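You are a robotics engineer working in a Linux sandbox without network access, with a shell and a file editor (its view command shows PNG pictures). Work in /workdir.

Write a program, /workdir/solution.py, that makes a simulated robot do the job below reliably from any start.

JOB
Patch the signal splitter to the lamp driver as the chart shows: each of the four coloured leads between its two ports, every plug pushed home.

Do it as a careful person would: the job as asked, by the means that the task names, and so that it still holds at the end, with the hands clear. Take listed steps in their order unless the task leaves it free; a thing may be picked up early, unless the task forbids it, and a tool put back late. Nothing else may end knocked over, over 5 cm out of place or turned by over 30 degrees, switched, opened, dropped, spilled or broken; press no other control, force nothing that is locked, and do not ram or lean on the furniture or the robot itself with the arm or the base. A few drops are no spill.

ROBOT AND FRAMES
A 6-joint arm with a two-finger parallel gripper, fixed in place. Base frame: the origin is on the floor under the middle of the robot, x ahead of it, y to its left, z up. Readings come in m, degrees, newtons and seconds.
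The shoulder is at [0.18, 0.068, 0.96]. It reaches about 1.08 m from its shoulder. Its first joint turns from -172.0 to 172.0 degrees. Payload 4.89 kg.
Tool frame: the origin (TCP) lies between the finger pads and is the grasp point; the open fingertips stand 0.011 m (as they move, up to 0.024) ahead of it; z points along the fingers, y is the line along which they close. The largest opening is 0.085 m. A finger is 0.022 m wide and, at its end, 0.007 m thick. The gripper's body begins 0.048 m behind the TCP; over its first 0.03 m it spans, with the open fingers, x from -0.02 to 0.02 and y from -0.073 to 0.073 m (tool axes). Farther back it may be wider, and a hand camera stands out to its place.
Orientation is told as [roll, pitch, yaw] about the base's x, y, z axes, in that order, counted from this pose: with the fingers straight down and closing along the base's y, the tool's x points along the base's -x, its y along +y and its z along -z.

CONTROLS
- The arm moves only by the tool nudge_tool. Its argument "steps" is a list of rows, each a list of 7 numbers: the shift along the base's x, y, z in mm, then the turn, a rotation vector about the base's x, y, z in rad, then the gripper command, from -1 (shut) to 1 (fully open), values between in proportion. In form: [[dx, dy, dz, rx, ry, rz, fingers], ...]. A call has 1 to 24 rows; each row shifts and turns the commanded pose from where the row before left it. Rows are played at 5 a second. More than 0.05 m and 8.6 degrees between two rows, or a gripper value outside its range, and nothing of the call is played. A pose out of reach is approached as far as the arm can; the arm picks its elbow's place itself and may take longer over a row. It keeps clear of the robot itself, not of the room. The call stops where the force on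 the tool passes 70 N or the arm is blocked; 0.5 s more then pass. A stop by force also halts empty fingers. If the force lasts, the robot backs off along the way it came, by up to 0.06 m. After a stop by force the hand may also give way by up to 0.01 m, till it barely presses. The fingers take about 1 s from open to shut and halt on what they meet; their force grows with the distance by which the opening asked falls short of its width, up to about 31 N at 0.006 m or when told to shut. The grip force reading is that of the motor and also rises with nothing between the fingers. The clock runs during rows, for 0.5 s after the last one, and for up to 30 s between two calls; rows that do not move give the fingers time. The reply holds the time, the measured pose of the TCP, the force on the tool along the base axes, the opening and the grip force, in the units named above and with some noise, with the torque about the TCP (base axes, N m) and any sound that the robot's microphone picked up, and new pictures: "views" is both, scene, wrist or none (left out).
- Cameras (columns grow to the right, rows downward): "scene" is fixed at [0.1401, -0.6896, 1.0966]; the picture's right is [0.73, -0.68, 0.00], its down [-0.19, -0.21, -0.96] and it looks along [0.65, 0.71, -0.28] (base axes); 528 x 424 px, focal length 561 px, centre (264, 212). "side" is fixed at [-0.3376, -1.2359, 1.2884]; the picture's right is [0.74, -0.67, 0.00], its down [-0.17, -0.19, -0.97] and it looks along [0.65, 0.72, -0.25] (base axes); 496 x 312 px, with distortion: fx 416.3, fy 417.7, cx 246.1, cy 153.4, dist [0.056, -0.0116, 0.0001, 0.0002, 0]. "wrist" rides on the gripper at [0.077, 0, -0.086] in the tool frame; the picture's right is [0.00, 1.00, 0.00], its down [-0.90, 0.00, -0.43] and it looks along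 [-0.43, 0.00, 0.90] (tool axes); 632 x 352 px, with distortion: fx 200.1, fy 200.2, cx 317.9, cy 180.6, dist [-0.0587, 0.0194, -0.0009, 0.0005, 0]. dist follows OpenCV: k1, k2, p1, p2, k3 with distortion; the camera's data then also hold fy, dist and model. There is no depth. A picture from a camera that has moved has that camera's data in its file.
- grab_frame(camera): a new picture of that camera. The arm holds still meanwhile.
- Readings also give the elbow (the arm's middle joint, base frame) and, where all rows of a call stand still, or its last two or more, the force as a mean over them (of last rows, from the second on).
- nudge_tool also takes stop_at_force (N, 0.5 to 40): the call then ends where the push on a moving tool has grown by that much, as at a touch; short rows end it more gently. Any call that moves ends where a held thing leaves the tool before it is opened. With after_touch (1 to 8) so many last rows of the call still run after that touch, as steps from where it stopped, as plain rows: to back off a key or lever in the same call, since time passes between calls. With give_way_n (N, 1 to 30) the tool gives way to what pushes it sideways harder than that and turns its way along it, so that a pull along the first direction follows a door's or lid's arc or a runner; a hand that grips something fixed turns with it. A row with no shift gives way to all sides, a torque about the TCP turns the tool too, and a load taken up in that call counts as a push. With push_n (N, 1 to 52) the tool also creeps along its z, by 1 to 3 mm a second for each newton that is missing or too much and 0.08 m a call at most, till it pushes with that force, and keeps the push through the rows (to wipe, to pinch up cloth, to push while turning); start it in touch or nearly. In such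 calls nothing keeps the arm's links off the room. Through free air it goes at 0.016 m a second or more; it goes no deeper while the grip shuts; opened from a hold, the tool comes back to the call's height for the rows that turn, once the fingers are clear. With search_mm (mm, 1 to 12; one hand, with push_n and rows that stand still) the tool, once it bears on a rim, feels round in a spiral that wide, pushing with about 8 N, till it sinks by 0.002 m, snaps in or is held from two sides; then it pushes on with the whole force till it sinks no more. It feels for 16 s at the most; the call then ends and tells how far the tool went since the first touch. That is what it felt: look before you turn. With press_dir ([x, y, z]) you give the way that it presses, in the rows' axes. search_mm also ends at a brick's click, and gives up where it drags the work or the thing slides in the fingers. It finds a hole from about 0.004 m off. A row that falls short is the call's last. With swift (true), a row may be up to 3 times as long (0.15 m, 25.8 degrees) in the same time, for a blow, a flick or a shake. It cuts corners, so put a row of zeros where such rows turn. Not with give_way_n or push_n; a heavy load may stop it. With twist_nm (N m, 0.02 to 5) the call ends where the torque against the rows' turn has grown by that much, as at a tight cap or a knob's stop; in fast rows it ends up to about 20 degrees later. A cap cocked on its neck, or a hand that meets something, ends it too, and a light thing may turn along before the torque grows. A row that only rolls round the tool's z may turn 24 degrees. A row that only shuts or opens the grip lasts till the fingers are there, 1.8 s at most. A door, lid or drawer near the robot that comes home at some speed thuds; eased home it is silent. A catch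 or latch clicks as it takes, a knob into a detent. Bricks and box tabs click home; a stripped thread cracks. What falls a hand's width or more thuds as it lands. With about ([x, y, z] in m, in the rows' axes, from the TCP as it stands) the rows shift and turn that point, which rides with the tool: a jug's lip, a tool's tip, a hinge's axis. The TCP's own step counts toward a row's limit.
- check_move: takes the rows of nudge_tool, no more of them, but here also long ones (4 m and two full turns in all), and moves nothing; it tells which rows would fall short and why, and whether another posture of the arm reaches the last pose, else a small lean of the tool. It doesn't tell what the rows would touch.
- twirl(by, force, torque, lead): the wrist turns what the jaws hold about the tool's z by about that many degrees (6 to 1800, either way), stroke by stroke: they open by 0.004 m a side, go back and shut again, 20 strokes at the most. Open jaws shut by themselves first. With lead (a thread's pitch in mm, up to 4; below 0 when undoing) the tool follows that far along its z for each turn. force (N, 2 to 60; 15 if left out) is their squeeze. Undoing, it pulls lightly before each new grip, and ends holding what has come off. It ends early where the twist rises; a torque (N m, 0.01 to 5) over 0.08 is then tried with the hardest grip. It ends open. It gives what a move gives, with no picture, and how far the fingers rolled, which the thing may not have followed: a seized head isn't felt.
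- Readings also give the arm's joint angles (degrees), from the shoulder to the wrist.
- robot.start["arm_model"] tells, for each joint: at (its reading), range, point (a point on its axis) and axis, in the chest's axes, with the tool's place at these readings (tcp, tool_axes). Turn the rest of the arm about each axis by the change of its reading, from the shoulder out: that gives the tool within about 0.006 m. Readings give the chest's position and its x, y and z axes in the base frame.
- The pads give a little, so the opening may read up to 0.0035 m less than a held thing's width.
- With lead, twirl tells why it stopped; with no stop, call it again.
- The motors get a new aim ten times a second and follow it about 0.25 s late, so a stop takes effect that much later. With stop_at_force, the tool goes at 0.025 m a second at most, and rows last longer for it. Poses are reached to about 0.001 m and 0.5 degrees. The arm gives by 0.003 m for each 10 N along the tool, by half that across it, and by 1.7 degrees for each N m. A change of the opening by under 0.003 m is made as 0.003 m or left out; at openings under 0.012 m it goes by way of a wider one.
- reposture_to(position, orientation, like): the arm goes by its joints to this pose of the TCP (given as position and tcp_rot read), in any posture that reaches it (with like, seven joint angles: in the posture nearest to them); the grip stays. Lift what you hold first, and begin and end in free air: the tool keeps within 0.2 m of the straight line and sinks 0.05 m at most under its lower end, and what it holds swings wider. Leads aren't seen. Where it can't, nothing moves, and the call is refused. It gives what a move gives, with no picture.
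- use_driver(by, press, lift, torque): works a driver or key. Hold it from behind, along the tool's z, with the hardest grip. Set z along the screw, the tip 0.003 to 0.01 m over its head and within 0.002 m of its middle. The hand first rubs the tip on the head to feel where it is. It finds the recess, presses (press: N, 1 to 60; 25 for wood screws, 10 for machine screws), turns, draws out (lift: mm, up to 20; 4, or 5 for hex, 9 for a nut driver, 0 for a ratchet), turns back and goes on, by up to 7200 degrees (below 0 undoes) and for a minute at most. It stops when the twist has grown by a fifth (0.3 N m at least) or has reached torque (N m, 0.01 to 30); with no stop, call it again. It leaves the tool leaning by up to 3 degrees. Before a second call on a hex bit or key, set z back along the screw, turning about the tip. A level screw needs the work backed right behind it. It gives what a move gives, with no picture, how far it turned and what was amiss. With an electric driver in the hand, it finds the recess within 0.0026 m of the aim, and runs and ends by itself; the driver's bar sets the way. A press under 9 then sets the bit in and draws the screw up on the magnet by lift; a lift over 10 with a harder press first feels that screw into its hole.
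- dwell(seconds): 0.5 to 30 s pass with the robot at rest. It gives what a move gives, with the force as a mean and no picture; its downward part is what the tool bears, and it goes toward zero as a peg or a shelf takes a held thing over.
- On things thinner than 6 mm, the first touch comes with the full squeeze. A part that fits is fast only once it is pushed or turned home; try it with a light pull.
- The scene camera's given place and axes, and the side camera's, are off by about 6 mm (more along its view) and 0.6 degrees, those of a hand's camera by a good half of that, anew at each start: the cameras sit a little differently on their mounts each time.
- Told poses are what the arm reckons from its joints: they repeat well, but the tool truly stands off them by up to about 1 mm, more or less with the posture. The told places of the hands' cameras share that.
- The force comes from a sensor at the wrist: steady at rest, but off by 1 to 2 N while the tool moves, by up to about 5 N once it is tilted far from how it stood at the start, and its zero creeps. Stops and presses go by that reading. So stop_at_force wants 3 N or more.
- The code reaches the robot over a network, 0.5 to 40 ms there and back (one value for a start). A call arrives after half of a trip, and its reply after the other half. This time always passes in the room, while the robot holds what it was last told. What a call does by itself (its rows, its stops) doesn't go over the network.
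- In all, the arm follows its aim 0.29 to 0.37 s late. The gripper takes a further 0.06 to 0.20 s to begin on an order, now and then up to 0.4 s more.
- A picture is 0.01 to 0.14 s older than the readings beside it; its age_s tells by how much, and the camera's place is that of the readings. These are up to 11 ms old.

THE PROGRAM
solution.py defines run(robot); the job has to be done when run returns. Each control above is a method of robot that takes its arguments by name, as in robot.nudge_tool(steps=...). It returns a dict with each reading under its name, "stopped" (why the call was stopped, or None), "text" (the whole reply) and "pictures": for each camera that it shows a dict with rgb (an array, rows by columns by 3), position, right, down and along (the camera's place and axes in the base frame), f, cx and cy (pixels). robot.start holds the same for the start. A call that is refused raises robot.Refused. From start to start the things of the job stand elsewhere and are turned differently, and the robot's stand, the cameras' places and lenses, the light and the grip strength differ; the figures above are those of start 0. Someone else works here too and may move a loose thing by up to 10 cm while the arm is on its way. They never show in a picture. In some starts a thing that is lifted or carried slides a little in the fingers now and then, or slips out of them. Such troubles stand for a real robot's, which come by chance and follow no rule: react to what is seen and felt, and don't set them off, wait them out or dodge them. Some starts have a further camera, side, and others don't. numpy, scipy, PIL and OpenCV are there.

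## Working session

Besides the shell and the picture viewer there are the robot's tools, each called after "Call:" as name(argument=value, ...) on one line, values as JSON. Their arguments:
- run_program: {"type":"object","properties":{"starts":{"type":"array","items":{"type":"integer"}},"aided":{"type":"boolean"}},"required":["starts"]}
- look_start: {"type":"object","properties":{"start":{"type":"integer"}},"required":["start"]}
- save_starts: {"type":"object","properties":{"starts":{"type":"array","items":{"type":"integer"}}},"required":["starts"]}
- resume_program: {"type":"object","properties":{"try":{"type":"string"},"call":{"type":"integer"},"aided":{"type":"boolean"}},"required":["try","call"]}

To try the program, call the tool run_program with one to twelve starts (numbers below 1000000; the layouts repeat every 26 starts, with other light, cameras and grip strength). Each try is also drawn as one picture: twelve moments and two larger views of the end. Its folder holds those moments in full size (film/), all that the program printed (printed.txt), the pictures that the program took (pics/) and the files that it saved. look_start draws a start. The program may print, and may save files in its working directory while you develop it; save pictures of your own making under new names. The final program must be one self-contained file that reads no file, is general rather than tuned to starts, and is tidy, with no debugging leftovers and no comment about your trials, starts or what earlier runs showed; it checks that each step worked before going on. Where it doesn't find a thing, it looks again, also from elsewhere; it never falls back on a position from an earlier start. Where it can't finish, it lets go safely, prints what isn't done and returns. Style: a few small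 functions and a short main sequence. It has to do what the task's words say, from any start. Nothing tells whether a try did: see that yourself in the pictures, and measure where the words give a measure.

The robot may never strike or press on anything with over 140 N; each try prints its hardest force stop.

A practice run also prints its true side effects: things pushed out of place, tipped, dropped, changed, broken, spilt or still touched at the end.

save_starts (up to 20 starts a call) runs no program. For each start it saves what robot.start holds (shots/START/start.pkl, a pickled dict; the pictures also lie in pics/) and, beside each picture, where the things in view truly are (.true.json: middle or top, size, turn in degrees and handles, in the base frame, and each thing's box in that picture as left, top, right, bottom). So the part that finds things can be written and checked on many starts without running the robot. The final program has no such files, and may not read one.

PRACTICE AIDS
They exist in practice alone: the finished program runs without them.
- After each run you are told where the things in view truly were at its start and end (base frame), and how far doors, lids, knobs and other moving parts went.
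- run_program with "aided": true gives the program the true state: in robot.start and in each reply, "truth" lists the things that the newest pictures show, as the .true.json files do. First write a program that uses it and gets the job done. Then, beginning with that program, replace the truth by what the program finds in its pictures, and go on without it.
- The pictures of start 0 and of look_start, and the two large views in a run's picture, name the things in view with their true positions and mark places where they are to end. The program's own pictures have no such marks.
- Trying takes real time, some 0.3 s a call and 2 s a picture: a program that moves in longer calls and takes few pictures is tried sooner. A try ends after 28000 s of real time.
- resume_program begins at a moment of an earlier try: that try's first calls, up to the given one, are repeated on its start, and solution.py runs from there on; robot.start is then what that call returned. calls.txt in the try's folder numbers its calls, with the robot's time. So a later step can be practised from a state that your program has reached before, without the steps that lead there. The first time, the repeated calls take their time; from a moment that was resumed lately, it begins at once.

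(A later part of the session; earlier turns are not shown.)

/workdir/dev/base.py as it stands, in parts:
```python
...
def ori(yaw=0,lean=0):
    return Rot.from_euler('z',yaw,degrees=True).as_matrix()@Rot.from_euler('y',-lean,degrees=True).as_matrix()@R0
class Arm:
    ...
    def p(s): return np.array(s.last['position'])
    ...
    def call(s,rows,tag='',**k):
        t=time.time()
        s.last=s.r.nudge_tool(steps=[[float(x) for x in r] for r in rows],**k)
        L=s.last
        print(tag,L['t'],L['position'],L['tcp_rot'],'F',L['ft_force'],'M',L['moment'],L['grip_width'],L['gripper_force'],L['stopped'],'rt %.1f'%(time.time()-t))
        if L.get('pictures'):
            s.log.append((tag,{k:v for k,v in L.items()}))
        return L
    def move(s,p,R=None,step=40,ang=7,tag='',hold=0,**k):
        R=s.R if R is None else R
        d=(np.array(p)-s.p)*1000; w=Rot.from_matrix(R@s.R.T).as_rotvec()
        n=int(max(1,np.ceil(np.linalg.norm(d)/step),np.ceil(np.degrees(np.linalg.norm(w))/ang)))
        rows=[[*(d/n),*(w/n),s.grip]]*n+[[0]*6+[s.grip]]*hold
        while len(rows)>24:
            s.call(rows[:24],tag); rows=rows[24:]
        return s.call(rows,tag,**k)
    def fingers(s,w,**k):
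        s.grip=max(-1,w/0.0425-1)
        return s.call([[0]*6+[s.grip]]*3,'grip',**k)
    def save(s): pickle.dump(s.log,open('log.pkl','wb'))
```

Call:
run_program(starts=[0], aided=true)

```text
start 0: the program ran to its end; ended at 30 s after 15 calls; force stops 0; side effects: none; picture: runs/003_start0/film.png
truly, at the start (base frame, m): blue patch lead middle [0.659, -0.098, 0.723]; blue plug middle [0.656, 0.177, 0.728], turned 1.0 degrees; blue plug middle [0.662, -0.373, 0.728], turned -179.0 degrees; red patch lead middle [0.702, 0.051, 0.723]; red plug middle [0.712, 0.326, 0.728], turned -2.0 degrees; red plug middle [0.691, -0.224, 0.728], turned 178.0 degrees; green patch lead middle [0.735, -0.102, 0.723]; green plug middle [0.732, 0.173, 0.728], turned 1.0 degrees; green plug middle [0.738, -0.377, 0.728], turned -179.0 degrees; yellow patch lead middle [0.845, -0.03, 0.723]; yellow plug middle [0.873, 0.243, 0.728], turned -6.0 degrees; yellow plug middle [0.817, -0.304, 0.728], turned 174.0 degrees
truly, at the end (base frame, m): blue patch lead middle [0.659, -0.098, 0.723]; blue plug middle [0.656, 0.177, 0.728], turned 1.0 degrees; blue plug middle [0.662, -0.373, 0.728], turned -179.0 degrees; red patch lead middle [0.702, 0.051, 0.723]; red plug middle [0.712, 0.326, 0.728], turned -2.0 degrees; red plug middle [0.691, -0.224, 0.728], turned 178.0 degrees; green patch lead middle [0.735, -0.102, 0.723]; green plug middle [0.732, 0.173, 0.728], turned 1.0 degrees; green plug middle [0.738, -0.377, 0.728], turned -179.0 degrees; yellow patch lead middle [0.845, -0.03, 0.723]; yellow plug middle [0.874, 0.243, 0.728], turned -6.0 degrees; yellow plug middle [0.817, -0.304, 0.728], turned 174.0 degrees; patch chart middle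 [1.104, -0.013, 0.877], turned -98.0 degrees
-20.4, -0.1] F [-0.3, 0.1, -0.1] M [0.0, -0.04, -0.01] 0.0851 0.1 None rt 1.8
drv 11.8 [0.76, -0.1796, 0.8598] [0.1, -29.8, -0.1] F [0.3, -0.2, -0.1] M [0.04, 0.02, 0.02] 0.0851 0.0 None rt 1.4
abv 15.7 [0.8168, -0.2947, 0.8598] [-0.3, 0.1, -95.8] F [-0.1, 0.3, 0.0] M [-0.04, 0.02, -0.01] 0.0851 0.1 None rt 2.7
grip 17.8 [0.8172, -0.295, 0.8602] [-0.3, 0.0, -95.8] F [0.1, 0.2, 0.0] M [-0.04, 0.04, 0.0] 0.035 0.1 None rt 1.0
abv2 19.3 [0.818, -0.2951, 0.78] [0.3, 0.2, -96.1] F [0.1, 0.3, 0.1] M [-0.02, 0.04, -0.01] 0.035 0.2 None rt 1.2
down 21.3 [0.8183, -0.2954, 0.7528] [0.1, -0.2, -96.1] F [-0.7, -0.1, 0.1] M [0.01, 0.02, -0.01] 0.0346 0.1 stopped in row 5: the force on the tool changed by as much as was asked; the commanded pose now lies on the row's line, as far along as the tool got rt 2.0
t: 21.3
position: [0.8183, -0.2954, 0.7528]
tcp_rot: [0.1, -0.2, -96.1]
ft_force: [-0.7, -0.1, 0.1]
moment: [0.01, 0.02, -0.01]
grip_width: 0.0346
gripper_force: 0.1
joint angles: [-30.7, 57.9, 0.0, 61.4, 119.4, 90.1, 65.4]
elbow: [0.3729, -0.1778, 1.1861]
joints allow a turn about the tool's z of: [110.0, -240.0]
chest position: [-0.0002, 0.0001, 0.9598]
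chest axes: [[1.0, 0.0, 0.0], [0.0, 1.0, 0.0], [0.0, 0.0, 1.0]]
stopped in row 5: the force on the tool changed by as much as was asked; the commanded pose now lies on the row's line, as far along as the tool got
up 22.4 [0.8183, -0.2954, 0.7574] [0.0, -0.2, -96.1] F [-0.1, 0.1, -0.1] M [0.02, -0.01, -0.01] 0.035 0.1 None rt 1.0
grip 24.3 [0.8184, -0.2956, 0.7593] [0.0, -0.2, -96.1] F [-0.4, 0.8, 4.0] M [-0.04, 0.0, 0.0] 0.0 21.2 None rt 2.8
t: 24.3
position: [0.8184, -0.2956, 0.7593]
tcp_rot: [0.0, -0.2, -96.1]
ft_force: [-0.4, 0.8, 4.0]
mean force: [-0.25, 0.44, 2.56]
moment: [-0.04, 0.0, 0.0]
grip_width: 0.0
gripper_force: 21.2
joint angles: [-30.7, 57.5, 0.0, 61.1, 118.7, 90.2, 65.4]
elbow: [0.372, -0.177, 1.1891]
joints allow a turn about the tool's z of: [110.0, -240.0]
chest position: [-0.0003, 0.0001, 0.9598]
chest axes: [[1.0, 0.0, 0.0001], [0.0, 1.0, 0.0], [-0.0001, 0.0, 1.0]]
lift 25.3 [0.8179, -0.2948, 0.8068] [0.0, -0.2, -96.1] F [-0.3, 0.4, -0.5] M [-0.04, -0.02, -0.02] 0.0 25.4 stopped in row 3: the held thing left the tool; the commanded pose is now the measured one rt 1.8
carry 28.8 [0.7806, -0.1072, 0.8003] [0.0, -0.1, 0.0] F [0.1, -0.3, 0.5] M [0.05, 0.04, 0.0] 0.0 24.5 None rt 3.2
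pre 30.3 [0.7987, -0.1068, 0.7542] [0.0, -0.1, 0.0] F [-0.1, 0.3, 0.4] M [-0.03, -0.01, -0.02] 0.0 25.1 None rt 1.6
```

```bash
cd /workdir; ls -R runs/003_start0; cat runs/003_start0/printed.txt | head -30; cat runs/003_start0/calls.txt | cut -c1-200; cat > dev/mont.py <<'E'
import sys, cv2, numpy as np
out=sys.argv[1]; cols=int(sys.argv[2]); sc=float(sys.argv[3])
ims=[]
for f in sys.argv[4:]:
    im=cv2.resize(cv2.imread(f),None,fx=sc,fy=sc,interpolation=cv2.INTER_CUBIC if sc>1 else cv2.INTER_AREA)
    cv2.putText(im,'/'.join(f.split('/')[-3:]),(5,15),0,.5,(0,255,255),1); ims.append(im)
h=max(i.shape[0] for i in ims); w=max(i.shape[1] for i in ims)
rows=(len(ims)+cols-1)//cols
c=np.zeros((rows*h,cols*w,3),np.uint8)
for k,i in enumerate(ims): c[k//cols*h:k//cols*h+i.shape[0],k%cols*w:k%cols*w+i.shape[1]]=i
cv2.imwrite(out,c)
E
python3 dev/mont.py v/a.png 3 1 runs/003_start0/pics/*wrist.png
```

```text
runs/003_start0:
calls.txt
film
film.png
log.pkl
pics
printed.txt
solution.py

runs/003_start0/film:
00_0s.png
01_5s.png
02_5s.png
03_11s.png
04_16s.png
05_21s.png
06_21s.png
07_24s.png
08_29s.png
09_30s.png
10_30s.png
11_30s.png

runs/003_start0/pics:
000_scene.json
000_scene.png
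000_side.json
000_side.png
000_wrist.json
000_wrist.png
001_wrist.json
001_wrist.png
002_wrist.json
002_wrist.png
004_wrist.json
004_wrist.png
005_wrist.json
005_wrist.png
006_wrist.json
006_wrist.png
008_wrist.json
008_wrist.png
009_wrist.json
009_wrist.png
012_wrist.json
012_wrist.png
013_scene.json
013_scene.png
013_wrist.json
013_wrist.png
014_wrist.json
014_wrist.png
015_scene.json
015_scene.png
015_wrist.json
015_wrist.png
016_wrist.json
016_wrist.png
017_scene.json
017_scene.png
017_wrist.json
017_wrist.png
018_scene.json
018_scene.png
018_wrist.json
018_wrist.png
over 2.9 [0.6198, 0.0008, 0.9996] [0.0, 0.0, 0.1] F [0.1, -0.1, 0.2] M [0.01, 0.03, -0.01] 0.0851 0.2 None rt 2.2
t: 2.9
position: [0.6198, 0.0008, 0.9996]
tcp_rot: [0.0, 0.0, 0.1]
ft_force: [0.1, -0.1, 0.2]
moment: [0.01, 0.03, -0.01]
grip_width: 0.0851
gripper_force: 0.2
joint angles: [-13.8, 10.3, 0.0, 100.1, 110.4, 90.0, -13.8]
elbow: [0.1351, -0.0109, 1.3779]
joints allow a turn about the tool's z of: [180.0, -160.0]
chest position: [-0.0002, 0.0001, 0.9598]
chest axes: [[1.0, 0.0001, 0.0], [-0.0001, 1.0, 0.0], [0.0, 0.0, 1.0]]
dict_keys(['stopped', 'text', 't', 'position', 'tcp_rot', 'ft_force', 'moment', 'grip_width', 'gripper_force', 'joint angles', 'elbow', "joints allow a turn about the tool's z of", 'chest position', 'chest axes', 'truth', 'pictures'])
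chart 5.0 [0.66, 0.0003, 1.0005] [0.2, -39.9, -0.1] F [-0.5, -0.5, 0.0] M [0.03, -0.04, 0.01] 0.0851 0.0 None rt 1.7
spl 6.9 [0.7598, 0.0895, 0.8594] [-0.2, -30.4, 0.1] F [-0.1, -0.1, 0.0] M [0.03, -0.03, 0.0] 0.0851 0.1 None rt 1.8
spl2 8.2 [0.8005, 0.0897, 0.8005] [0.0, -19.6, -0.1] F [0.0, -0.3, 0.6] M [0.05, 0.02, -0.01] 0.0851 0.0 None rt 1.6
drv2 10.5 [0.7994, -0.18, 0.7997] [0.2, -20.4, -0.1] F [-0.3, 0.1, -0.1] M [0.0, -0.04, -0.01] 0.0851 0.1 None rt 1.8
drv 11.8 [0.76, -0.1796, 0.8598] [0.1, -29.8, -0.1] F [0.3, -0.2, -0.1] M [0.04, 0.02, 0.02] 0.0851 0.0 None rt 1.4
abv 15.7 [0.8168, -0.2947, 0.8598] [-0.3, 0.1, -95.8] F [-0.1, 0.3, 0.0] M [-0.04, 0.02, -0.01] 0.0851 0.1 None rt 2.7
grip 17.8 [0.8172, -0.295, 0.8602] [-0.3, 0.0, -95.8] F [0.1, 0.2, 0.0] M [-0.04, 0.04, 0.0] 0.035 0.1 None rt 1.0
abv2 19.3 [0.818, -0.2951, 0.78] [0.3, 0.2, -96.1] F [0.1, 0.3, 0.1] M [-0.02, 0.04, -0.01] 0.035 0.2 None rt 1.2
down 21.3 [0.8183, -0.2954, 0.7528] [0.1, -0.2, -96.1] F [-0.7, -0.1, 0.1] M [0.01, 0.02, -0.01] 0.0346 0.1 stopped in row 5: the force on the tool changed by as much as was asked; the commanded pose now lies on the row's line, as far along as the tool got rt 2.0
t: 21.3
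position: [0.8183, -0.2954, 0.7528]
tcp_rot: [0.1, -0.2, -96.1]
ft_force: [-0.7, -0.1, 0.1]
moment: [0.01, 0.02, -0.01]
grip_width: 0.0346
gripper_force: 0.1
1 2.9 s nudge_tool
2 5.0 s nudge_tool
3 6.9 s nudge_tool
4 8.2 s nudge_tool
5 10.5 s nudge_tool
6 11.8 s nudge_tool
7 15.7 s nudge_tool
8 17.8 s nudge_tool
9 19.3 s nudge_tool
10 21.3 s nudge_tool
11 22.4 s nudge_tool
12 24.3 s nudge_tool
13 25.3 s nudge_tool
14 28.8 s nudge_tool
15 30.3 s nudge_tool
```

View /workdir/v/a.png

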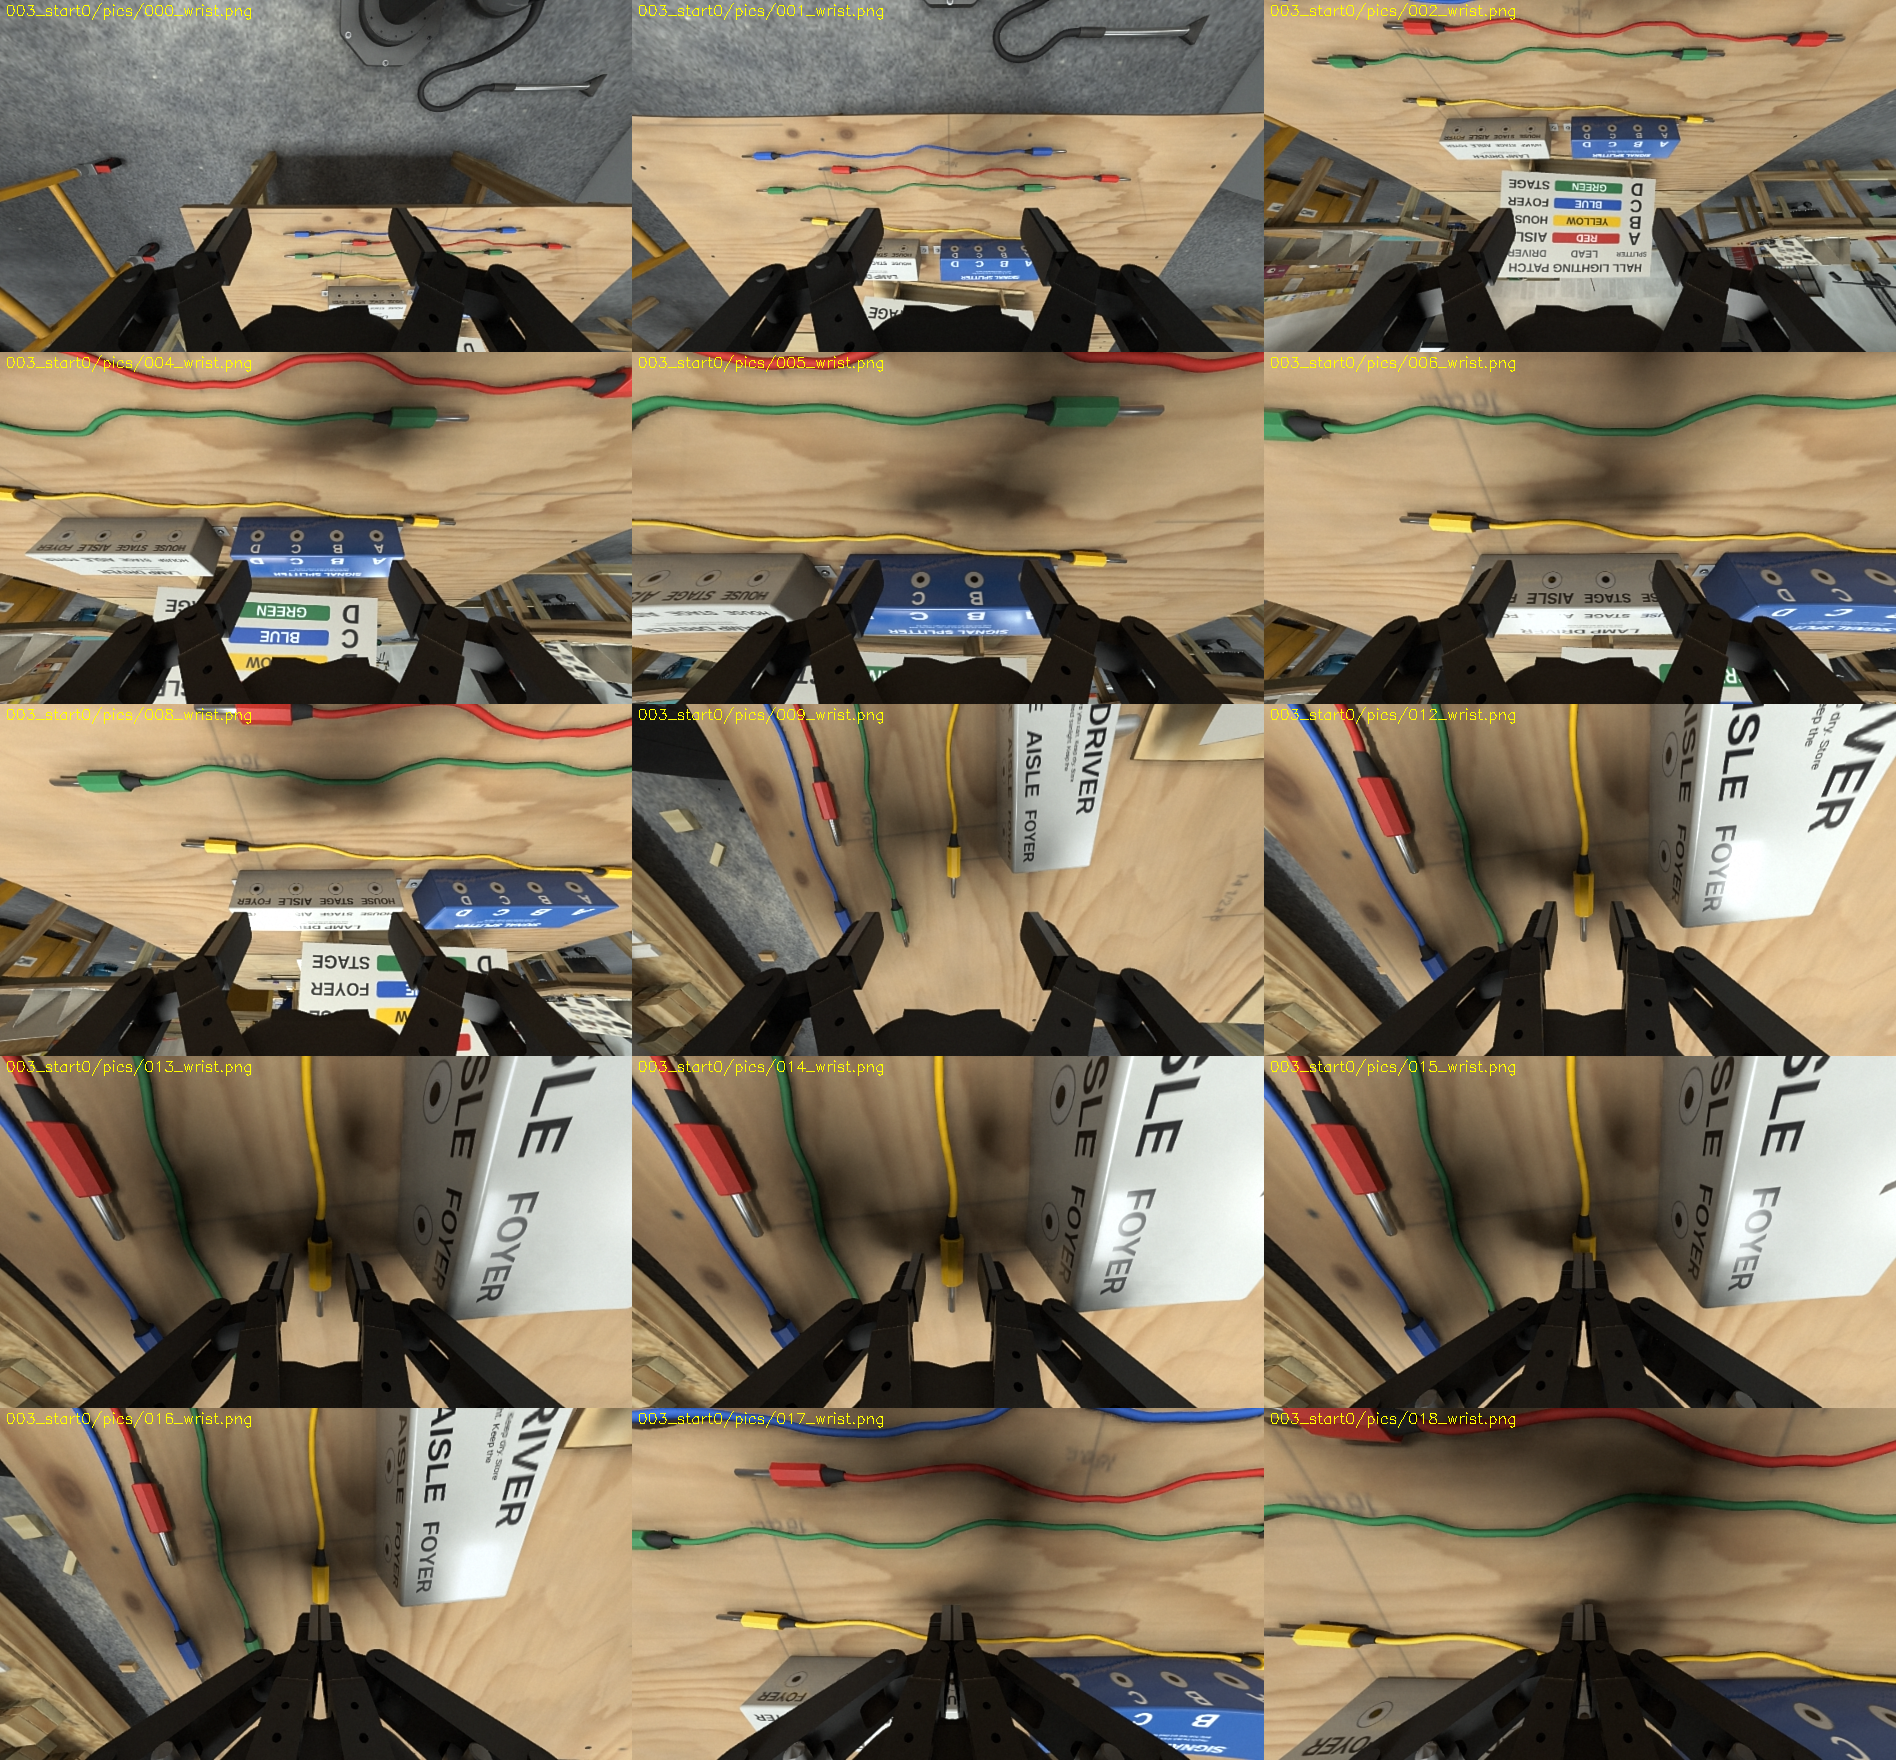

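```bash
cd /workdir; cat > dev/geo.py <<'E'
import numpy as np, cv2, pickle, json
def axes(c): return np.array([c['right'],c['down'],c['along']])
def K(c): return np.array([[c['f'],0,c['cx']],[0,c.get('fy',c['f']),c['cy']],[0,0,1.]])
def dist(c): return np.array(c.get('dist',np.zeros(5)),float)
def project(c,P):
    P=np.asarray(P,float); q=(P-np.array(c['position']))@axes(c).T
    x=q[...,0]/q[...,2]; y=q[...,1]/q[...,2]; r=x*x+y*y
    k1,k2,p1,p2,k3=dist(c); s=1+r*(k1+r*(k2+r*k3))
    u=x*s+2*p1*x*y+p2*(r+2*x*x); v=y*s+p1*(r+2*y*y)+2*p2*x*y
    return np.stack([u*c['f']+c['cx'],v*c.get('fy',c['f'])+c['cy']],-1)
def rays(c,uv):
    n=cv2.undistortPointsIter(np.asarray(uv,float).reshape(-1,1,2),K(c),dist(c),None,None,(3,30,1e-9)).reshape(-1,2)
    d=np.c_[n,np.ones(len(n))]@axes(c); return d/np.linalg.norm(d,axis=1)[:,None]
def rect(c,o,ex,ey,w,h):
    j,i=np.meshgrid(np.arange(w),np.arange(h))
    uv=project(c,np.array(o)+j[...,None]*np.array(ex)+i[...,None]*np.array(ey)).astype(np.float32)
    return cv2.remap(c['rgb'],uv[...,0],uv[...,1],cv2.INTER_CUBIC)
def tri(obs):
    A=np.zeros((3,3)); b=np.zeros(3)
    for c,uv in obs:
        d=rays(c,uv)[0]; M=np.eye(3)-np.outer(d,d); A+=M; b+=M@np.array(c['position'])
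    return np.linalg.solve(A,b)
E
cat > m.py <<'E'
import sys; sys.path.insert(0,'dev')
from geo import *
L=dict(pickle.load(open('runs/003_start0/log.pkl','rb')))
print(L.keys()); print(L['drv']['truth'])
ims=[]
for k in ['chart','spl','spl2','drv2','drv','down']:
    c=L[k]['pictures']['wrist']
    ims.append(rect(c,[.868,.23,.79],[0,-.0003,0],[0,0,-.0003],1850,260))
cv2.imwrite('v/a.png',np.vstack(ims)[:,:,::-1])
E
python3 m.py
```

```text
dict_keys(['over', 'chart', 'spl', 'spl2', 'drv2', 'drv', 'abv', 'abv2', 'down', 'up', 'grip', 'lift', 'carry', 'pre'])
[{'name': 'blue patch lead', 'centre': [0.659, -0.098, 0.723], 'corners': [[0.661, -0.335, 0.728], [0.656, 0.139, 0.728], [0.656, 0.139, 0.728], [0.661, -0.335, 0.728]], 'top_z': 0.728}, {'name': 'blue plug', 'centre': [0.656, 0.177, 0.728], 'size': [0.016, 0.016, 0.08], 'yaw': 1.0, 'tilt': 90, 'foot_top_z': [0.719, 0.736]}, {'name': 'blue plug', 'centre': [0.662, -0.373, 0.728], 'size': [0.016, 0.016, 0.08], 'yaw': -179.0, 'tilt': 90, 'foot_top_z': [0.719, 0.736]}, {'name': 'red patch lead', 'centre': [0.702, 0.051, 0.723], 'corners': [[0.711, 0.288, 0.728], [0.711, 0.288, 0.728], [0.693, -0.186, 0.728], [0.693, -0.186, 0.728]], 'top_z': 0.728}, {'name': 'red plug', 'centre': [0.712, 0.326, 0.728], 'size': [0.016, 0.016, 0.08], 'yaw': -2.0, 'tilt': 90, 'foot_top_z': [0.719, 0.736]}, {'name': 'red plug', 'centre': [0.691, -0.224, 0.728], 'size': [0.016, 0.016, 0.08], 'yaw': 178.0, 'tilt': 90, 'foot_top_z': [0.719, 0.736]}, {'name': 'green patch lead', 'centre': [0.735, -0.102, 0.723], 'corners': [[0.738, -0.339, 0.728], [0.732, 0.135, 0.728], [0.732, 0.135, 0.728], [0.738, -0.339, 0.728]], 'top_z': 0.728}, {'name': 'green plug', 'centre': [0.732, 0.173, 0.728], 'size': [0.016, 0.016, 0.08], 'yaw': 1.0, 'tilt': 90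, 'foot_top_z': [0.719, 0.736]}, {'name': 'green plug', 'centre': [0.738, -0.377, 0.728], 'size': [0.016, 0.016, 0.08], 'yaw': -179.0, 'tilt': 90, 'foot_top_z': [0.719, 0.736]}, {'name': 'yellow patch lead', 'centre': [0.845, -0.03, 0.723], 'corners': [[0.869, 0.205, 0.728], [0.869, 0.205, 0.728], [0.821, -0.266, 0.728], [0.821, -0.266, 0.728]], 'top_z': 0.728}, {'name': 'yellow plug', 'centre': [0.873, 0.243, 0.728], 'size': [0.016, 0.016, 0.08], 'yaw': -6.0, 'tilt': 90, 'foot_top_z': [0.719, 0.736]}, {'name': 'yellow plug', 'centre': [0.817, -0.304, 0.728], 'size': [0.016, 0.016, 0.08], 'yaw': 174.0, 'tilt': 90, 'foot_top_z': [0.719, 0.736]}, {'name': 'patch chart', 'centre': [1.104, -0.013, 0.877], 'size': [0.42, 0.152, 0.314], 'yaw': -98.0, 'tilt': 0, 'foot_top_z': [0.72, 1.034]}]
```

View /workdir/v/a.png

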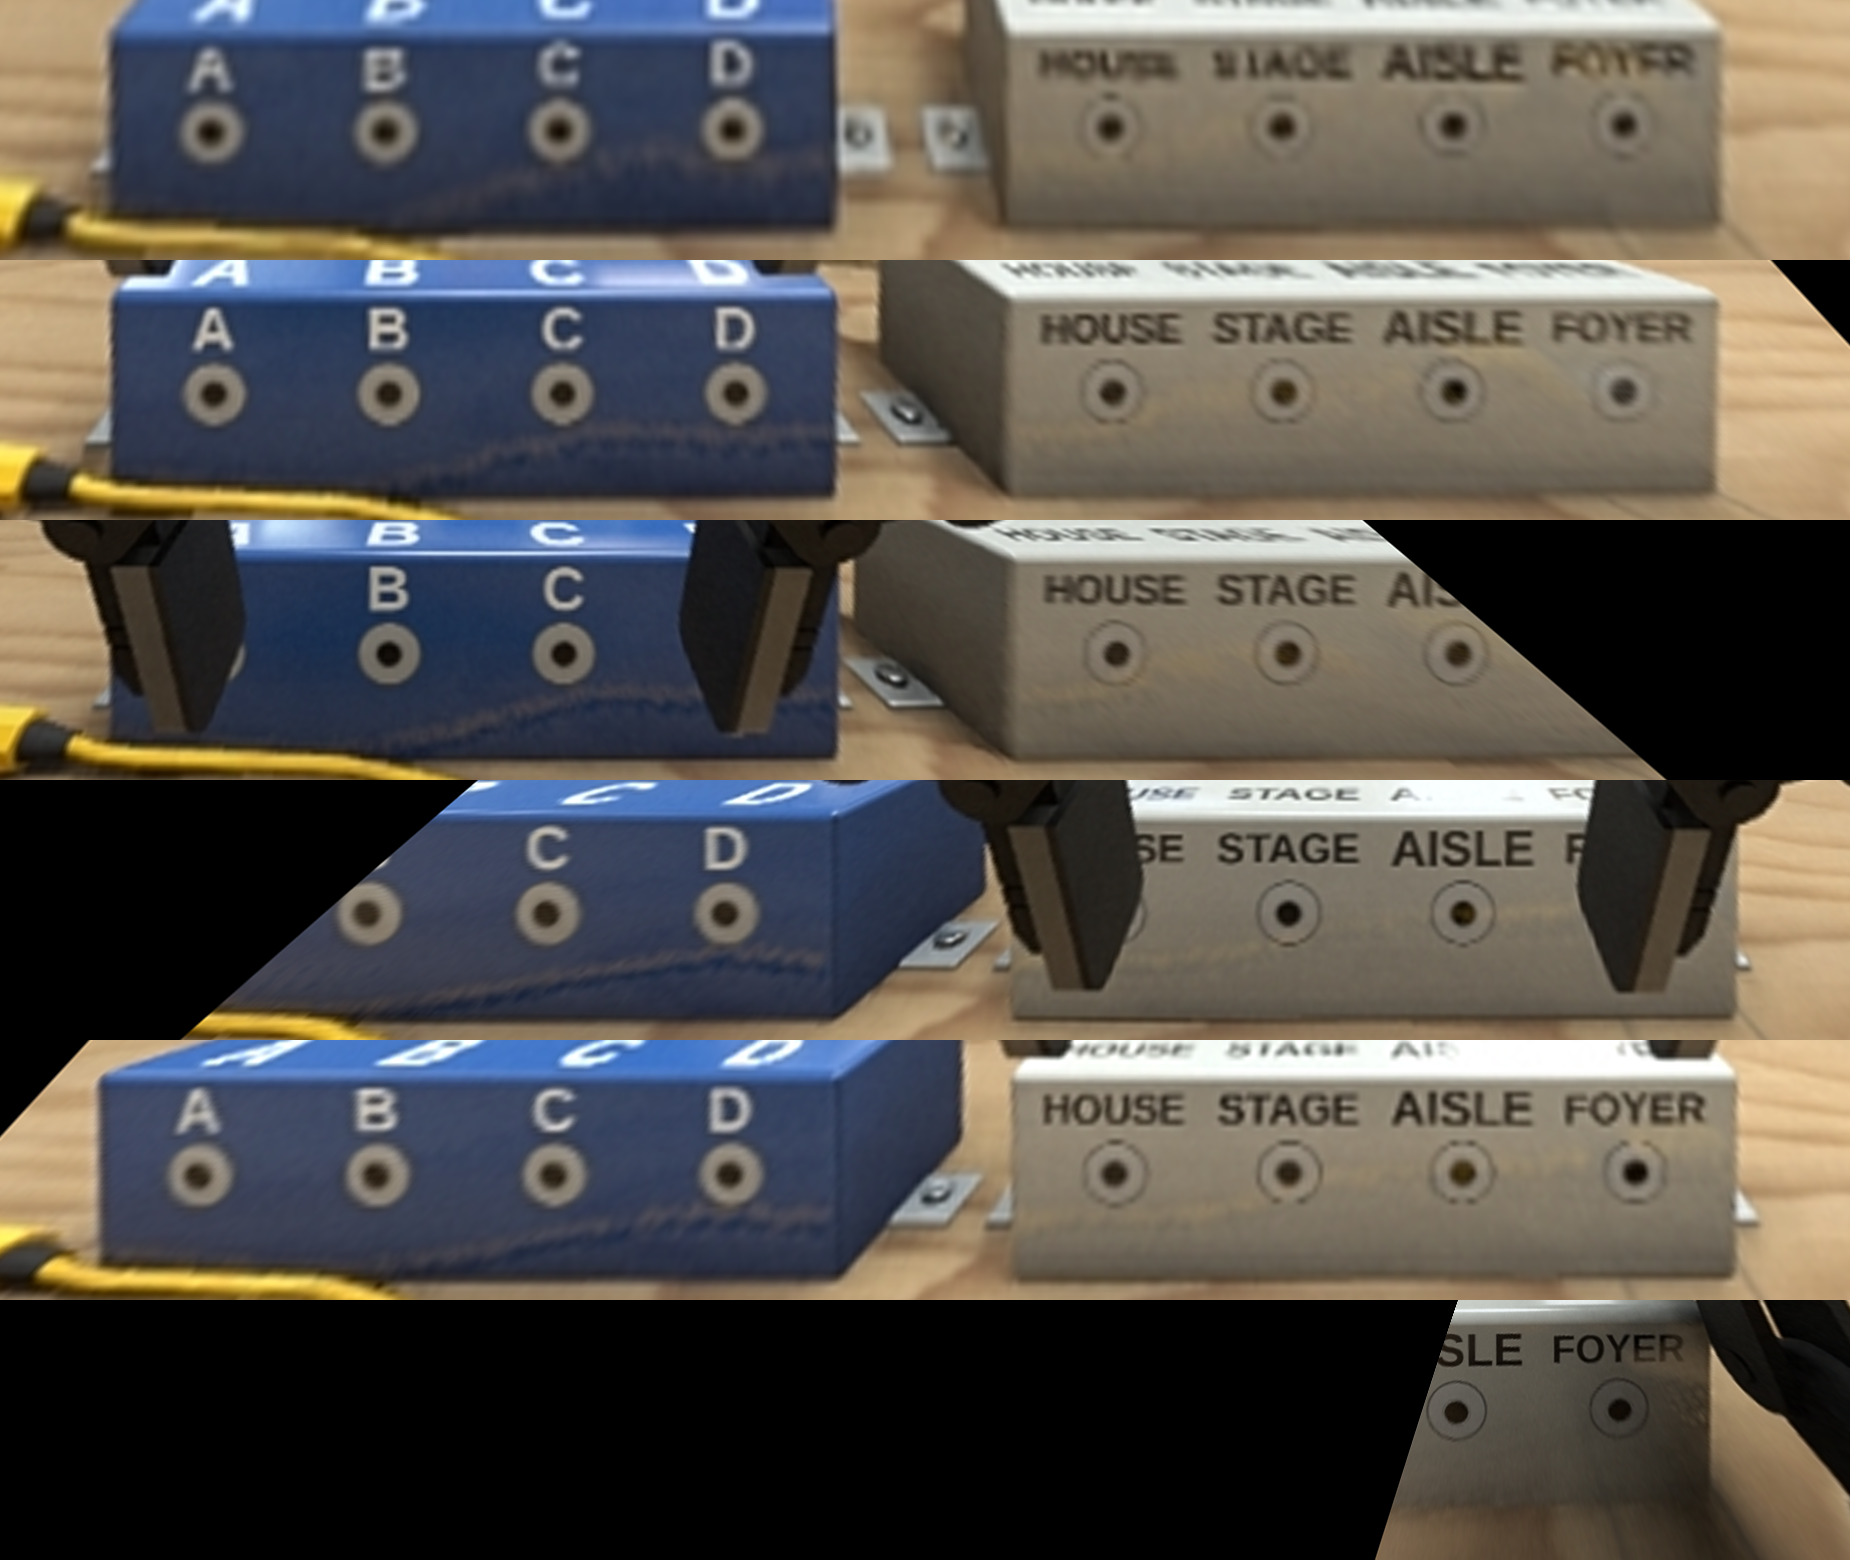

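```bash
cd /workdir; cat dev/base.py - > solution.py <<'E'
def plug(a,n):
    print([ (t['centre'],t['yaw'],t['tilt']) for t in a.last['truth'] if t['name']==n])
def run(robot):
    a=Arm(robot)
    try:
        W=dict(views='wrist',hold=1)
        a.move([.738,-.366,.90],ori(-89,0),tag='abv',**W)
        a.fingers(.030)
        a.move([.738,-.366,.76],ori(-89,0),tag='abv2',**W)
        a.move([.738,-.366,.73],ori(-89,0),tag='down',step=5,stop_at_force=4,views='wrist')
        a.move(a.p+[0,0,.002],tag='up',**W)
        a.fingers(0,views='wrist'); plug(a,'green plug')
        z=a.p[2]
        a.move(a.p+[0,0,.05],tag='lift',**W); plug(a,'green plug')
        a.move([.76,-.156,.80],ori(0,0),tag='carry',views='both'); plug(a,'green plug')
        a.move([.79,-.156,z+.022],ori(0,0),tag='pre',views='both',hold=2); plug(a,'green plug')
        a.move([.805,-.156,z+.022],ori(0,0),tag='pre2',views='both',hold=2); plug(a,'green plug')
        for i in range(20):
            a.call([[2,0,0,0,0,0,-1],[0]*6+[-1],[0]*6+[-1]],'in',views='wrist' if i%4==3 else 'none')
            if i%4==3: plug(a,'green plug')
            if 'sound' in a.last['text'] or 'click' in a.last['text']: print(a.last['text'])
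            if a.last['ft_force'][0]<-25: break
        a.fingers(.03,views='both'); plug(a,'green plug')
        a.move(a.p+[-.0,0,.08],tag='off',**W); plug(a,'green plug')
    finally: a.save()
E
```

```text
(no output)
```

Call:
run_program(starts=[0], aided=true)

```text
start 0: the program ran to its end; ended at 49 s after 32 calls; force stops 0; side effects: none; picture: runs/004_start0/film.png
truly, at the start (base frame, m): blue patch lead middle [0.659, -0.098, 0.723]; blue plug middle [0.656, 0.177, 0.728], turned 1.0 degrees; blue plug middle [0.662, -0.373, 0.728], turned -179.0 degrees; red patch lead middle [0.702, 0.051, 0.723]; red plug middle [0.712, 0.326, 0.728], turned -2.0 degrees; red plug middle [0.691, -0.224, 0.728], turned 178.0 degrees; green patch lead middle [0.735, -0.102, 0.723]; green plug middle [0.732, 0.173, 0.728], turned 1.0 degrees; green plug middle [0.738, -0.377, 0.728], turned -179.0 degrees; yellow patch lead middle [0.845, -0.03, 0.723]; yellow plug middle [0.873, 0.243, 0.728], turned -6.0 degrees; yellow plug middle [0.817, -0.304, 0.728], turned 174.0 degrees
truly, at the end (base frame, m): blue patch lead middle [0.659, -0.098, 0.723]; blue plug middle [0.656, 0.177, 0.728], turned 0.0 degrees; blue plug middle [0.662, -0.373, 0.728], turned -179.0 degrees; red patch lead middle [0.697, 0.051, 0.723]; red plug middle [0.713, 0.326, 0.728], turned -2.0 degrees; red plug middle [0.691, -0.224, 0.728], turned 178.0 degrees; green patch lead middle [0.711, 0.009, 0.731]; green plug middle [0.751, 0.264, 0.728], turned -20.0 degrees; green plug middle [0.848, -0.159, 0.753], turned -90.0 degrees; yellow patch lead middle [0.845, -0.03, 0.723]; yellow plug middle [0.873, 0.243, 0.728], turned -6.0 degrees; yellow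 plug middle [0.817, -0.304, 0.728], turned 174.0 degrees; patch chart middle [1.104, -0.013, 0.877], turned -98.0 degrees
 -0.01] 0.0156 30.8 None rt 2.5
in 27.2 [0.8168, -0.156, 0.768] [-0.3, -0.1, 0.0] F [-0.2, -0.2, 0.0] M [0.05, -0.03, -0.01] 0.0156 31.3 None rt 2.4
in 28.5 [0.8186, -0.1559, 0.7679] [-0.3, -0.1, 0.0] F [-0.1, 0.0, 0.0] M [0.0, 0.01, -0.02] 0.0156 31.0 None rt 1.9
in 29.8 [0.8198, -0.1567, 0.7685] [-0.3, -0.1, -0.1] F [-3.2, -0.9, 1.1] M [-0.09, -0.05, -0.1] 0.0156 30.8 None rt 3.1
[([0.752, 0.264, 0.728], -19.0, 90), ([0.831, -0.157, 0.751], -91.0, 93)]
in 31.1 [0.8226, -0.1578, 0.7692] [-0.4, -0.3, -0.3] F [-1.7, -2.5, 1.8] M [-0.07, -0.07, -0.14] 0.0156 30.9 None rt 3.9
in 32.4 [0.8243, -0.1576, 0.7691] [-0.5, -0.3, -0.4] F [-2.6, -4.0, 2.2] M [-0.09, -0.09, -0.21] 0.0156 31.0 None rt 2.8
in 33.7 [0.8264, -0.1577, 0.7693] [-0.4, -0.2, -0.3] F [-2.5, -3.3, 1.9] M [-0.08, -0.08, -0.16] 0.0156 30.9 None rt 2.1
in 35.0 [0.8279, -0.1578, 0.7695] [-0.4, 0.0, -0.3] F [-5.9, -3.2, 1.6] M [-0.03, 0.02, -0.15] 0.0156 30.6 None rt 2.1
[([0.751, 0.264, 0.728], -19.0, 90), ([0.839, -0.159, 0.752], -91.0, 93)]
in 36.3 [0.8284, -0.1579, 0.7695] [-0.4, 0.1, -0.2] F [-9.5, -2.9, 2.2] M [-0.03, 0.08, -0.13] 0.0156 31.1 None rt 2.2
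in 37.6 [0.8294, -0.1578, 0.7696] [-0.4, 0.3, -0.2] F [-12.5, -3.1, 3.0] M [-0.03, 0.14, -0.12] 0.0156 31.0 None rt 1.9
in 38.9 [0.8299, -0.1579, 0.7696] [-0.4, 0.5, -0.2] F [-16.2, -2.7, 4.5] M [-0.06, 0.19, -0.12] 0.0156 30.9 None rt 1.9
in 40.2 [0.8308, -0.158, 0.7698] [-0.4, 0.8, -0.2] F [-20.8, -2.5, 5.0] M [-0.07, 0.19, -0.11] 0.0156 30.5 None rt 2.1
[([0.751, 0.264, 0.728], -19.0, 90), ([0.842, -0.159, 0.752], -91.0, 93)]
in 41.5 [0.8332, -0.1577, 0.7703] [-0.4, 0.9, -0.3] F [-19.0, -2.2, 6.7] M [-0.09, 0.3, -0.05] 0.0156 31.1 None rt 1.8
in 42.8 [0.8342, -0.1579, 0.7705] [-0.4, 1.0, -0.2] F [-21.1, -2.1, 8.4] M [-0.05, 0.61, -0.12] 0.0156 30.7 None rt 2.2
in 44.1 [0.8368, -0.158, 0.7708] [-0.4, 1.0, -0.2] F [-21.8, -2.3, 8.5] M [0.0, 0.38, -0.17] 0.0156 31.1 None rt 2.5
in 45.4 [0.8377, -0.1581, 0.771] [-0.4, 1.0, -0.2] F [-25.4, -1.8, 7.8] M [-0.09, 0.33, -0.1] 0.0156 31.1 None rt 2.2
[([0.751, 0.264, 0.728], -20.0, 90), ([0.848, -0.159, 0.753], -90.0, 91)]
grip 47.9 [0.8377, -0.1581, 0.7712] [-0.4, 1.2, -0.1] F [-0.4, 0.4, 0.0] M [-0.03, -0.03, -0.03] 0.0304 0.0 None rt 2.9
[([0.751, 0.264, 0.728], -20.0, 90), ([0.848, -0.159, 0.753], -90.0, 91)]
off 49.2 [0.8448, -0.1556, 0.8487] [0.0, 0.1, -0.1] F [0.2, 0.5, -0.8] M [-0.07, 0.04, -0.01] 0.0304 0.1 None rt 1.2
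[([0.751, 0.264, 0.728], -20.0, 90), ([0.848, -0.159, 0.753], -90.0, 91)]
```

```bash
cd /workdir; d=$(ls -d runs/* | tail -1); cat $d/printed.txt; python3 dev/mont.py v/a.png 3 1 $(ls $d/pics/*wrist.png | tail -n +3)
```

```text
abv 3.5 [0.7377, -0.3661, 0.9005] [-0.3, 0.0, -88.8] F [-0.1, 0.4, 0.3] M [-0.06, 0.01, 0.01] 0.0851 0.1 None rt 2.6
grip 5.6 [0.7375, -0.3663, 0.9007] [-0.2, 0.0, -88.8] F [-0.4, 0.4, 0.2] M [-0.05, -0.03, -0.01] 0.0296 0.0 None rt 1.1
abv2 7.3 [0.7383, -0.366, 0.7601] [0.0, -0.2, -89.3] F [-0.1, 0.5, 0.2] M [-0.07, 0.0, -0.01] 0.0296 0.0 None rt 1.9
down 9.0 [0.7385, -0.3665, 0.7437] [0.1, 0.0, -89.0] F [0.1, -0.1, 1.0] M [-0.03, 0.03, 0.0] 0.0296 0.2 stopped in row 6: the force on the tool changed by as much as was asked; the commanded pose now lies on the row's line, as far along as the tool got rt 1.6
up 10.1 [0.7384, -0.3664, 0.7459] [0.2, 0.0, -89.0] F [0.4, 0.3, -0.3] M [-0.04, 0.08, -0.02] 0.0296 0.1 None rt 1.1
grip 12.1 [0.7384, -0.3664, 0.7459] [0.2, 0.0, -89.0] F [0.3, 0.1, 0.1] M [0.01, 0.06, -0.02] 0.0156 30.6 None rt 2.4
[([0.733, 0.173, 0.728], 1.0, 90), ([0.738, -0.377, 0.728], -179.0, 90)]
lift 13.3 [0.7377, -0.3658, 0.7956] [0.2, 0.0, -89.0] F [-0.1, 0.0, -0.7] M [0.0, 0.0, -0.01] 0.0156 31.2 None rt 3.1
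[([0.733, 0.169, 0.728], 0.0, 90), ([0.738, -0.376, 0.778], -179.0, 90)]
carry 16.6 [0.7601, -0.1565, 0.7999] [0.1, 0.0, 0.1] F [-0.3, -0.1, -0.5] M [-0.03, -0.04, 0.01] 0.0156 30.7 None rt 10.3
[([0.734, 0.239, 0.728], 9.0, 90), ([0.772, -0.157, 0.782], -90.0, 93)]
pre 18.1 [0.7905, -0.1561, 0.7673] [0.1, 0.1, 0.0] F [-0.4, -0.4, -0.3] M [0.07, -0.07, -0.01] 0.0156 30.5 None rt 5.3
[([0.752, 0.264, 0.728], -19.0, 90), ([0.802, -0.157, 0.75], -90.0, 93)]
pre2 19.4 [0.8052, -0.1562, 0.7683] [-0.3, -0.2, 0.0] F [-0.3, -0.2, -0.3] M [0.02, -0.03, 0.0] 0.0156 31.0 None rt 4.7
[([0.752, 0.264, 0.728], -19.0, 90), ([0.817, -0.157, 0.751], -90.0, 93)]
in 20.7 [0.8064, -0.1558, 0.7681] [-0.3, -0.1, 0.0] F [-0.3, -0.3, -0.4] M [0.03, -0.01, 0.0] 0.0156 30.9 None rt 2.2
in 22.0 [0.8088, -0.1561, 0.7679] [-0.3, -0.1, 0.0] F [-0.2, -0.3, -0.4] M [0.02, -0.01, -0.01] 0.0156 30.5 None rt 3.0
in 23.3 [0.8104, -0.1559, 0.7679] [-0.3, -0.1, 0.0] F [-0.3, -0.4, -0.4] M [0.06, -0.04, -0.02] 0.0156 30.8 None rt 2.4
in 24.6 [0.8129, -0.1562, 0.768] [-0.3, -0.1, 0.0] F [0.1, -0.1, -0.3] M [0.01, 0.03, -0.01] 0.0156 31.4 None rt 3.3
[([0.752, 0.264, 0.728], -19.0, 90), ([0.824, -0.157, 0.751], -90.0, 93)]
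in 25.9 [0.8144, -0.1559, 0.7679] [-0.3, -0.2, 0.0] F [0.0, 0.1, -0.4] M [-0.02, 0.02, -0.01] 0.0156 30.8 None rt 2.5
in 27.2 [0.8168, -0.156, 0.768] [-0.3, -0.1, 0.0] F [-0.2, -0.2, 0.0] M [0.05, -0.03, -0.01] 0.0156 31.3 None rt 2.4
in 28.5 [0.8186, -0.1559, 0.7679] [-0.3, -0.1, 0.0] F [-0.1, 0.0, 0.0] M [0.0, 0.01, -0.02] 0.0156 31.0 None rt 1.9
in 29.8 [0.8198, -0.1567, 0.7685] [-0.3, -0.1, -0.1] F [-3.2, -0.9, 1.1] M [-0.09, -0.05, -0.1] 0.0156 30.8 None rt 3.1
[([0.752, 0.264, 0.728], -19.0, 90), ([0.831, -0.157, 0.751], -91.0, 93)]
in 31.1 [0.8226, -0.1578, 0.7692] [-0.4, -0.3, -0.3] F [-1.7, -2.5, 1.8] M [-0.07, -0.07, -0.14] 0.0156 30.9 None rt 3.9
in 32.4 [0.8243, -0.1576, 0.7691] [-0.5, -0.3, -0.4] F [-2.6, -4.0, 2.2] M [-0.09, -0.09, -0.21] 0.0156 31.0 None rt 2.8
in 33.7 [0.8264, -0.1577, 0.7693] [-0.4, -0.2, -0.3] F [-2.5, -3.3, 1.9] M [-0.08, -0.08, -0.16] 0.0156 30.9 None rt 2.1
in 35.0 [0.8279, -0.1578, 0.7695] [-0.4, 0.0, -0.3] F [-5.9, -3.2, 1.6] M [-0.03, 0.02, -0.15] 0.0156 30.6 None rt 2.1
[([0.751, 0.264, 0.728], -19.0, 90), ([0.839, -0.159, 0.752], -91.0, 93)]
in 36.3 [0.8284, -0.1579, 0.7695] [-0.4, 0.1, -0.2] F [-9.5, -2.9, 2.2] M [-0.03, 0.08, -0.13] 0.0156 31.1 None rt 2.2
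in 37.6 [0.8294, -0.1578, 0.7696] [-0.4, 0.3, -0.2] F [-12.5, -3.1, 3.0] M [-0.03, 0.14, -0.12] 0.0156 31.0 None rt 1.9
in 38.9 [0.8299, -0.1579, 0.7696] [-0.4, 0.5, -0.2] F [-16.2, -2.7, 4.5] M [-0.06, 0.19, -0.12] 0.0156 30.9 None rt 1.9
in 40.2 [0.8308, -0.158, 0.7698] [-0.4, 0.8, -0.2] F [-20.8, -2.5, 5.0] M [-0.07, 0.19, -0.11] 0.0156 30.5 None rt 2.1
[([0.751, 0.264, 0.728], -19.0, 90), ([0.842, -0.159, 0.752], -91.0, 93)]
in 41.5 [0.8332, -0.1577, 0.7703] [-0.4, 0.9, -0.3] F [-19.0, -2.2, 6.7] M [-0.09, 0.3, -0.05] 0.0156 31.1 None rt 1.8
in 42.8 [0.8342, -0.1579, 0.7705] [-0.4, 1.0, -0.2] F [-21.1, -2.1, 8.4] M [-0.05, 0.61, -0.12] 0.0156 30.7 None rt 2.2
in 44.1 [0.8368, -0.158, 0.7708] [-0.4, 1.0, -0.2] F [-21.8, -2.3, 8.5] M [0.0, 0.38, -0.17] 0.0156 31.1 None rt 2.5
in 45.4 [0.8377, -0.1581, 0.771] [-0.4, 1.0, -0.2] F [-25.4, -1.8, 7.8] M [-0.09, 0.33, -0.1] 0.0156 31.1 None rt 2.2
[([0.751, 0.264, 0.728], -20.0, 90), ([0.848, -0.159, 0.753], -90.0, 91)]
grip 47.9 [0.8377, -0.1581, 0.7712] [-0.4, 1.2, -0.1] F [-0.4, 0.4, 0.0] M [-0.03, -0.03, -0.03] 0.0304 0.0 None rt 2.9
[([0.751, 0.264, 0.728], -20.0, 90), ([0.848, -0.159, 0.753], -90.0, 91)]
off 49.2 [0.8448, -0.1556, 0.8487] [0.0, 0.1, -0.1] F [0.2, 0.5, -0.8] M [-0.07, 0.04, -0.01] 0.0304 0.1 None rt 1.2
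[([0.751, 0.264, 0.728], -20.0, 90), ([0.848, -0.159, 0.753], -90.0, 91)]
```

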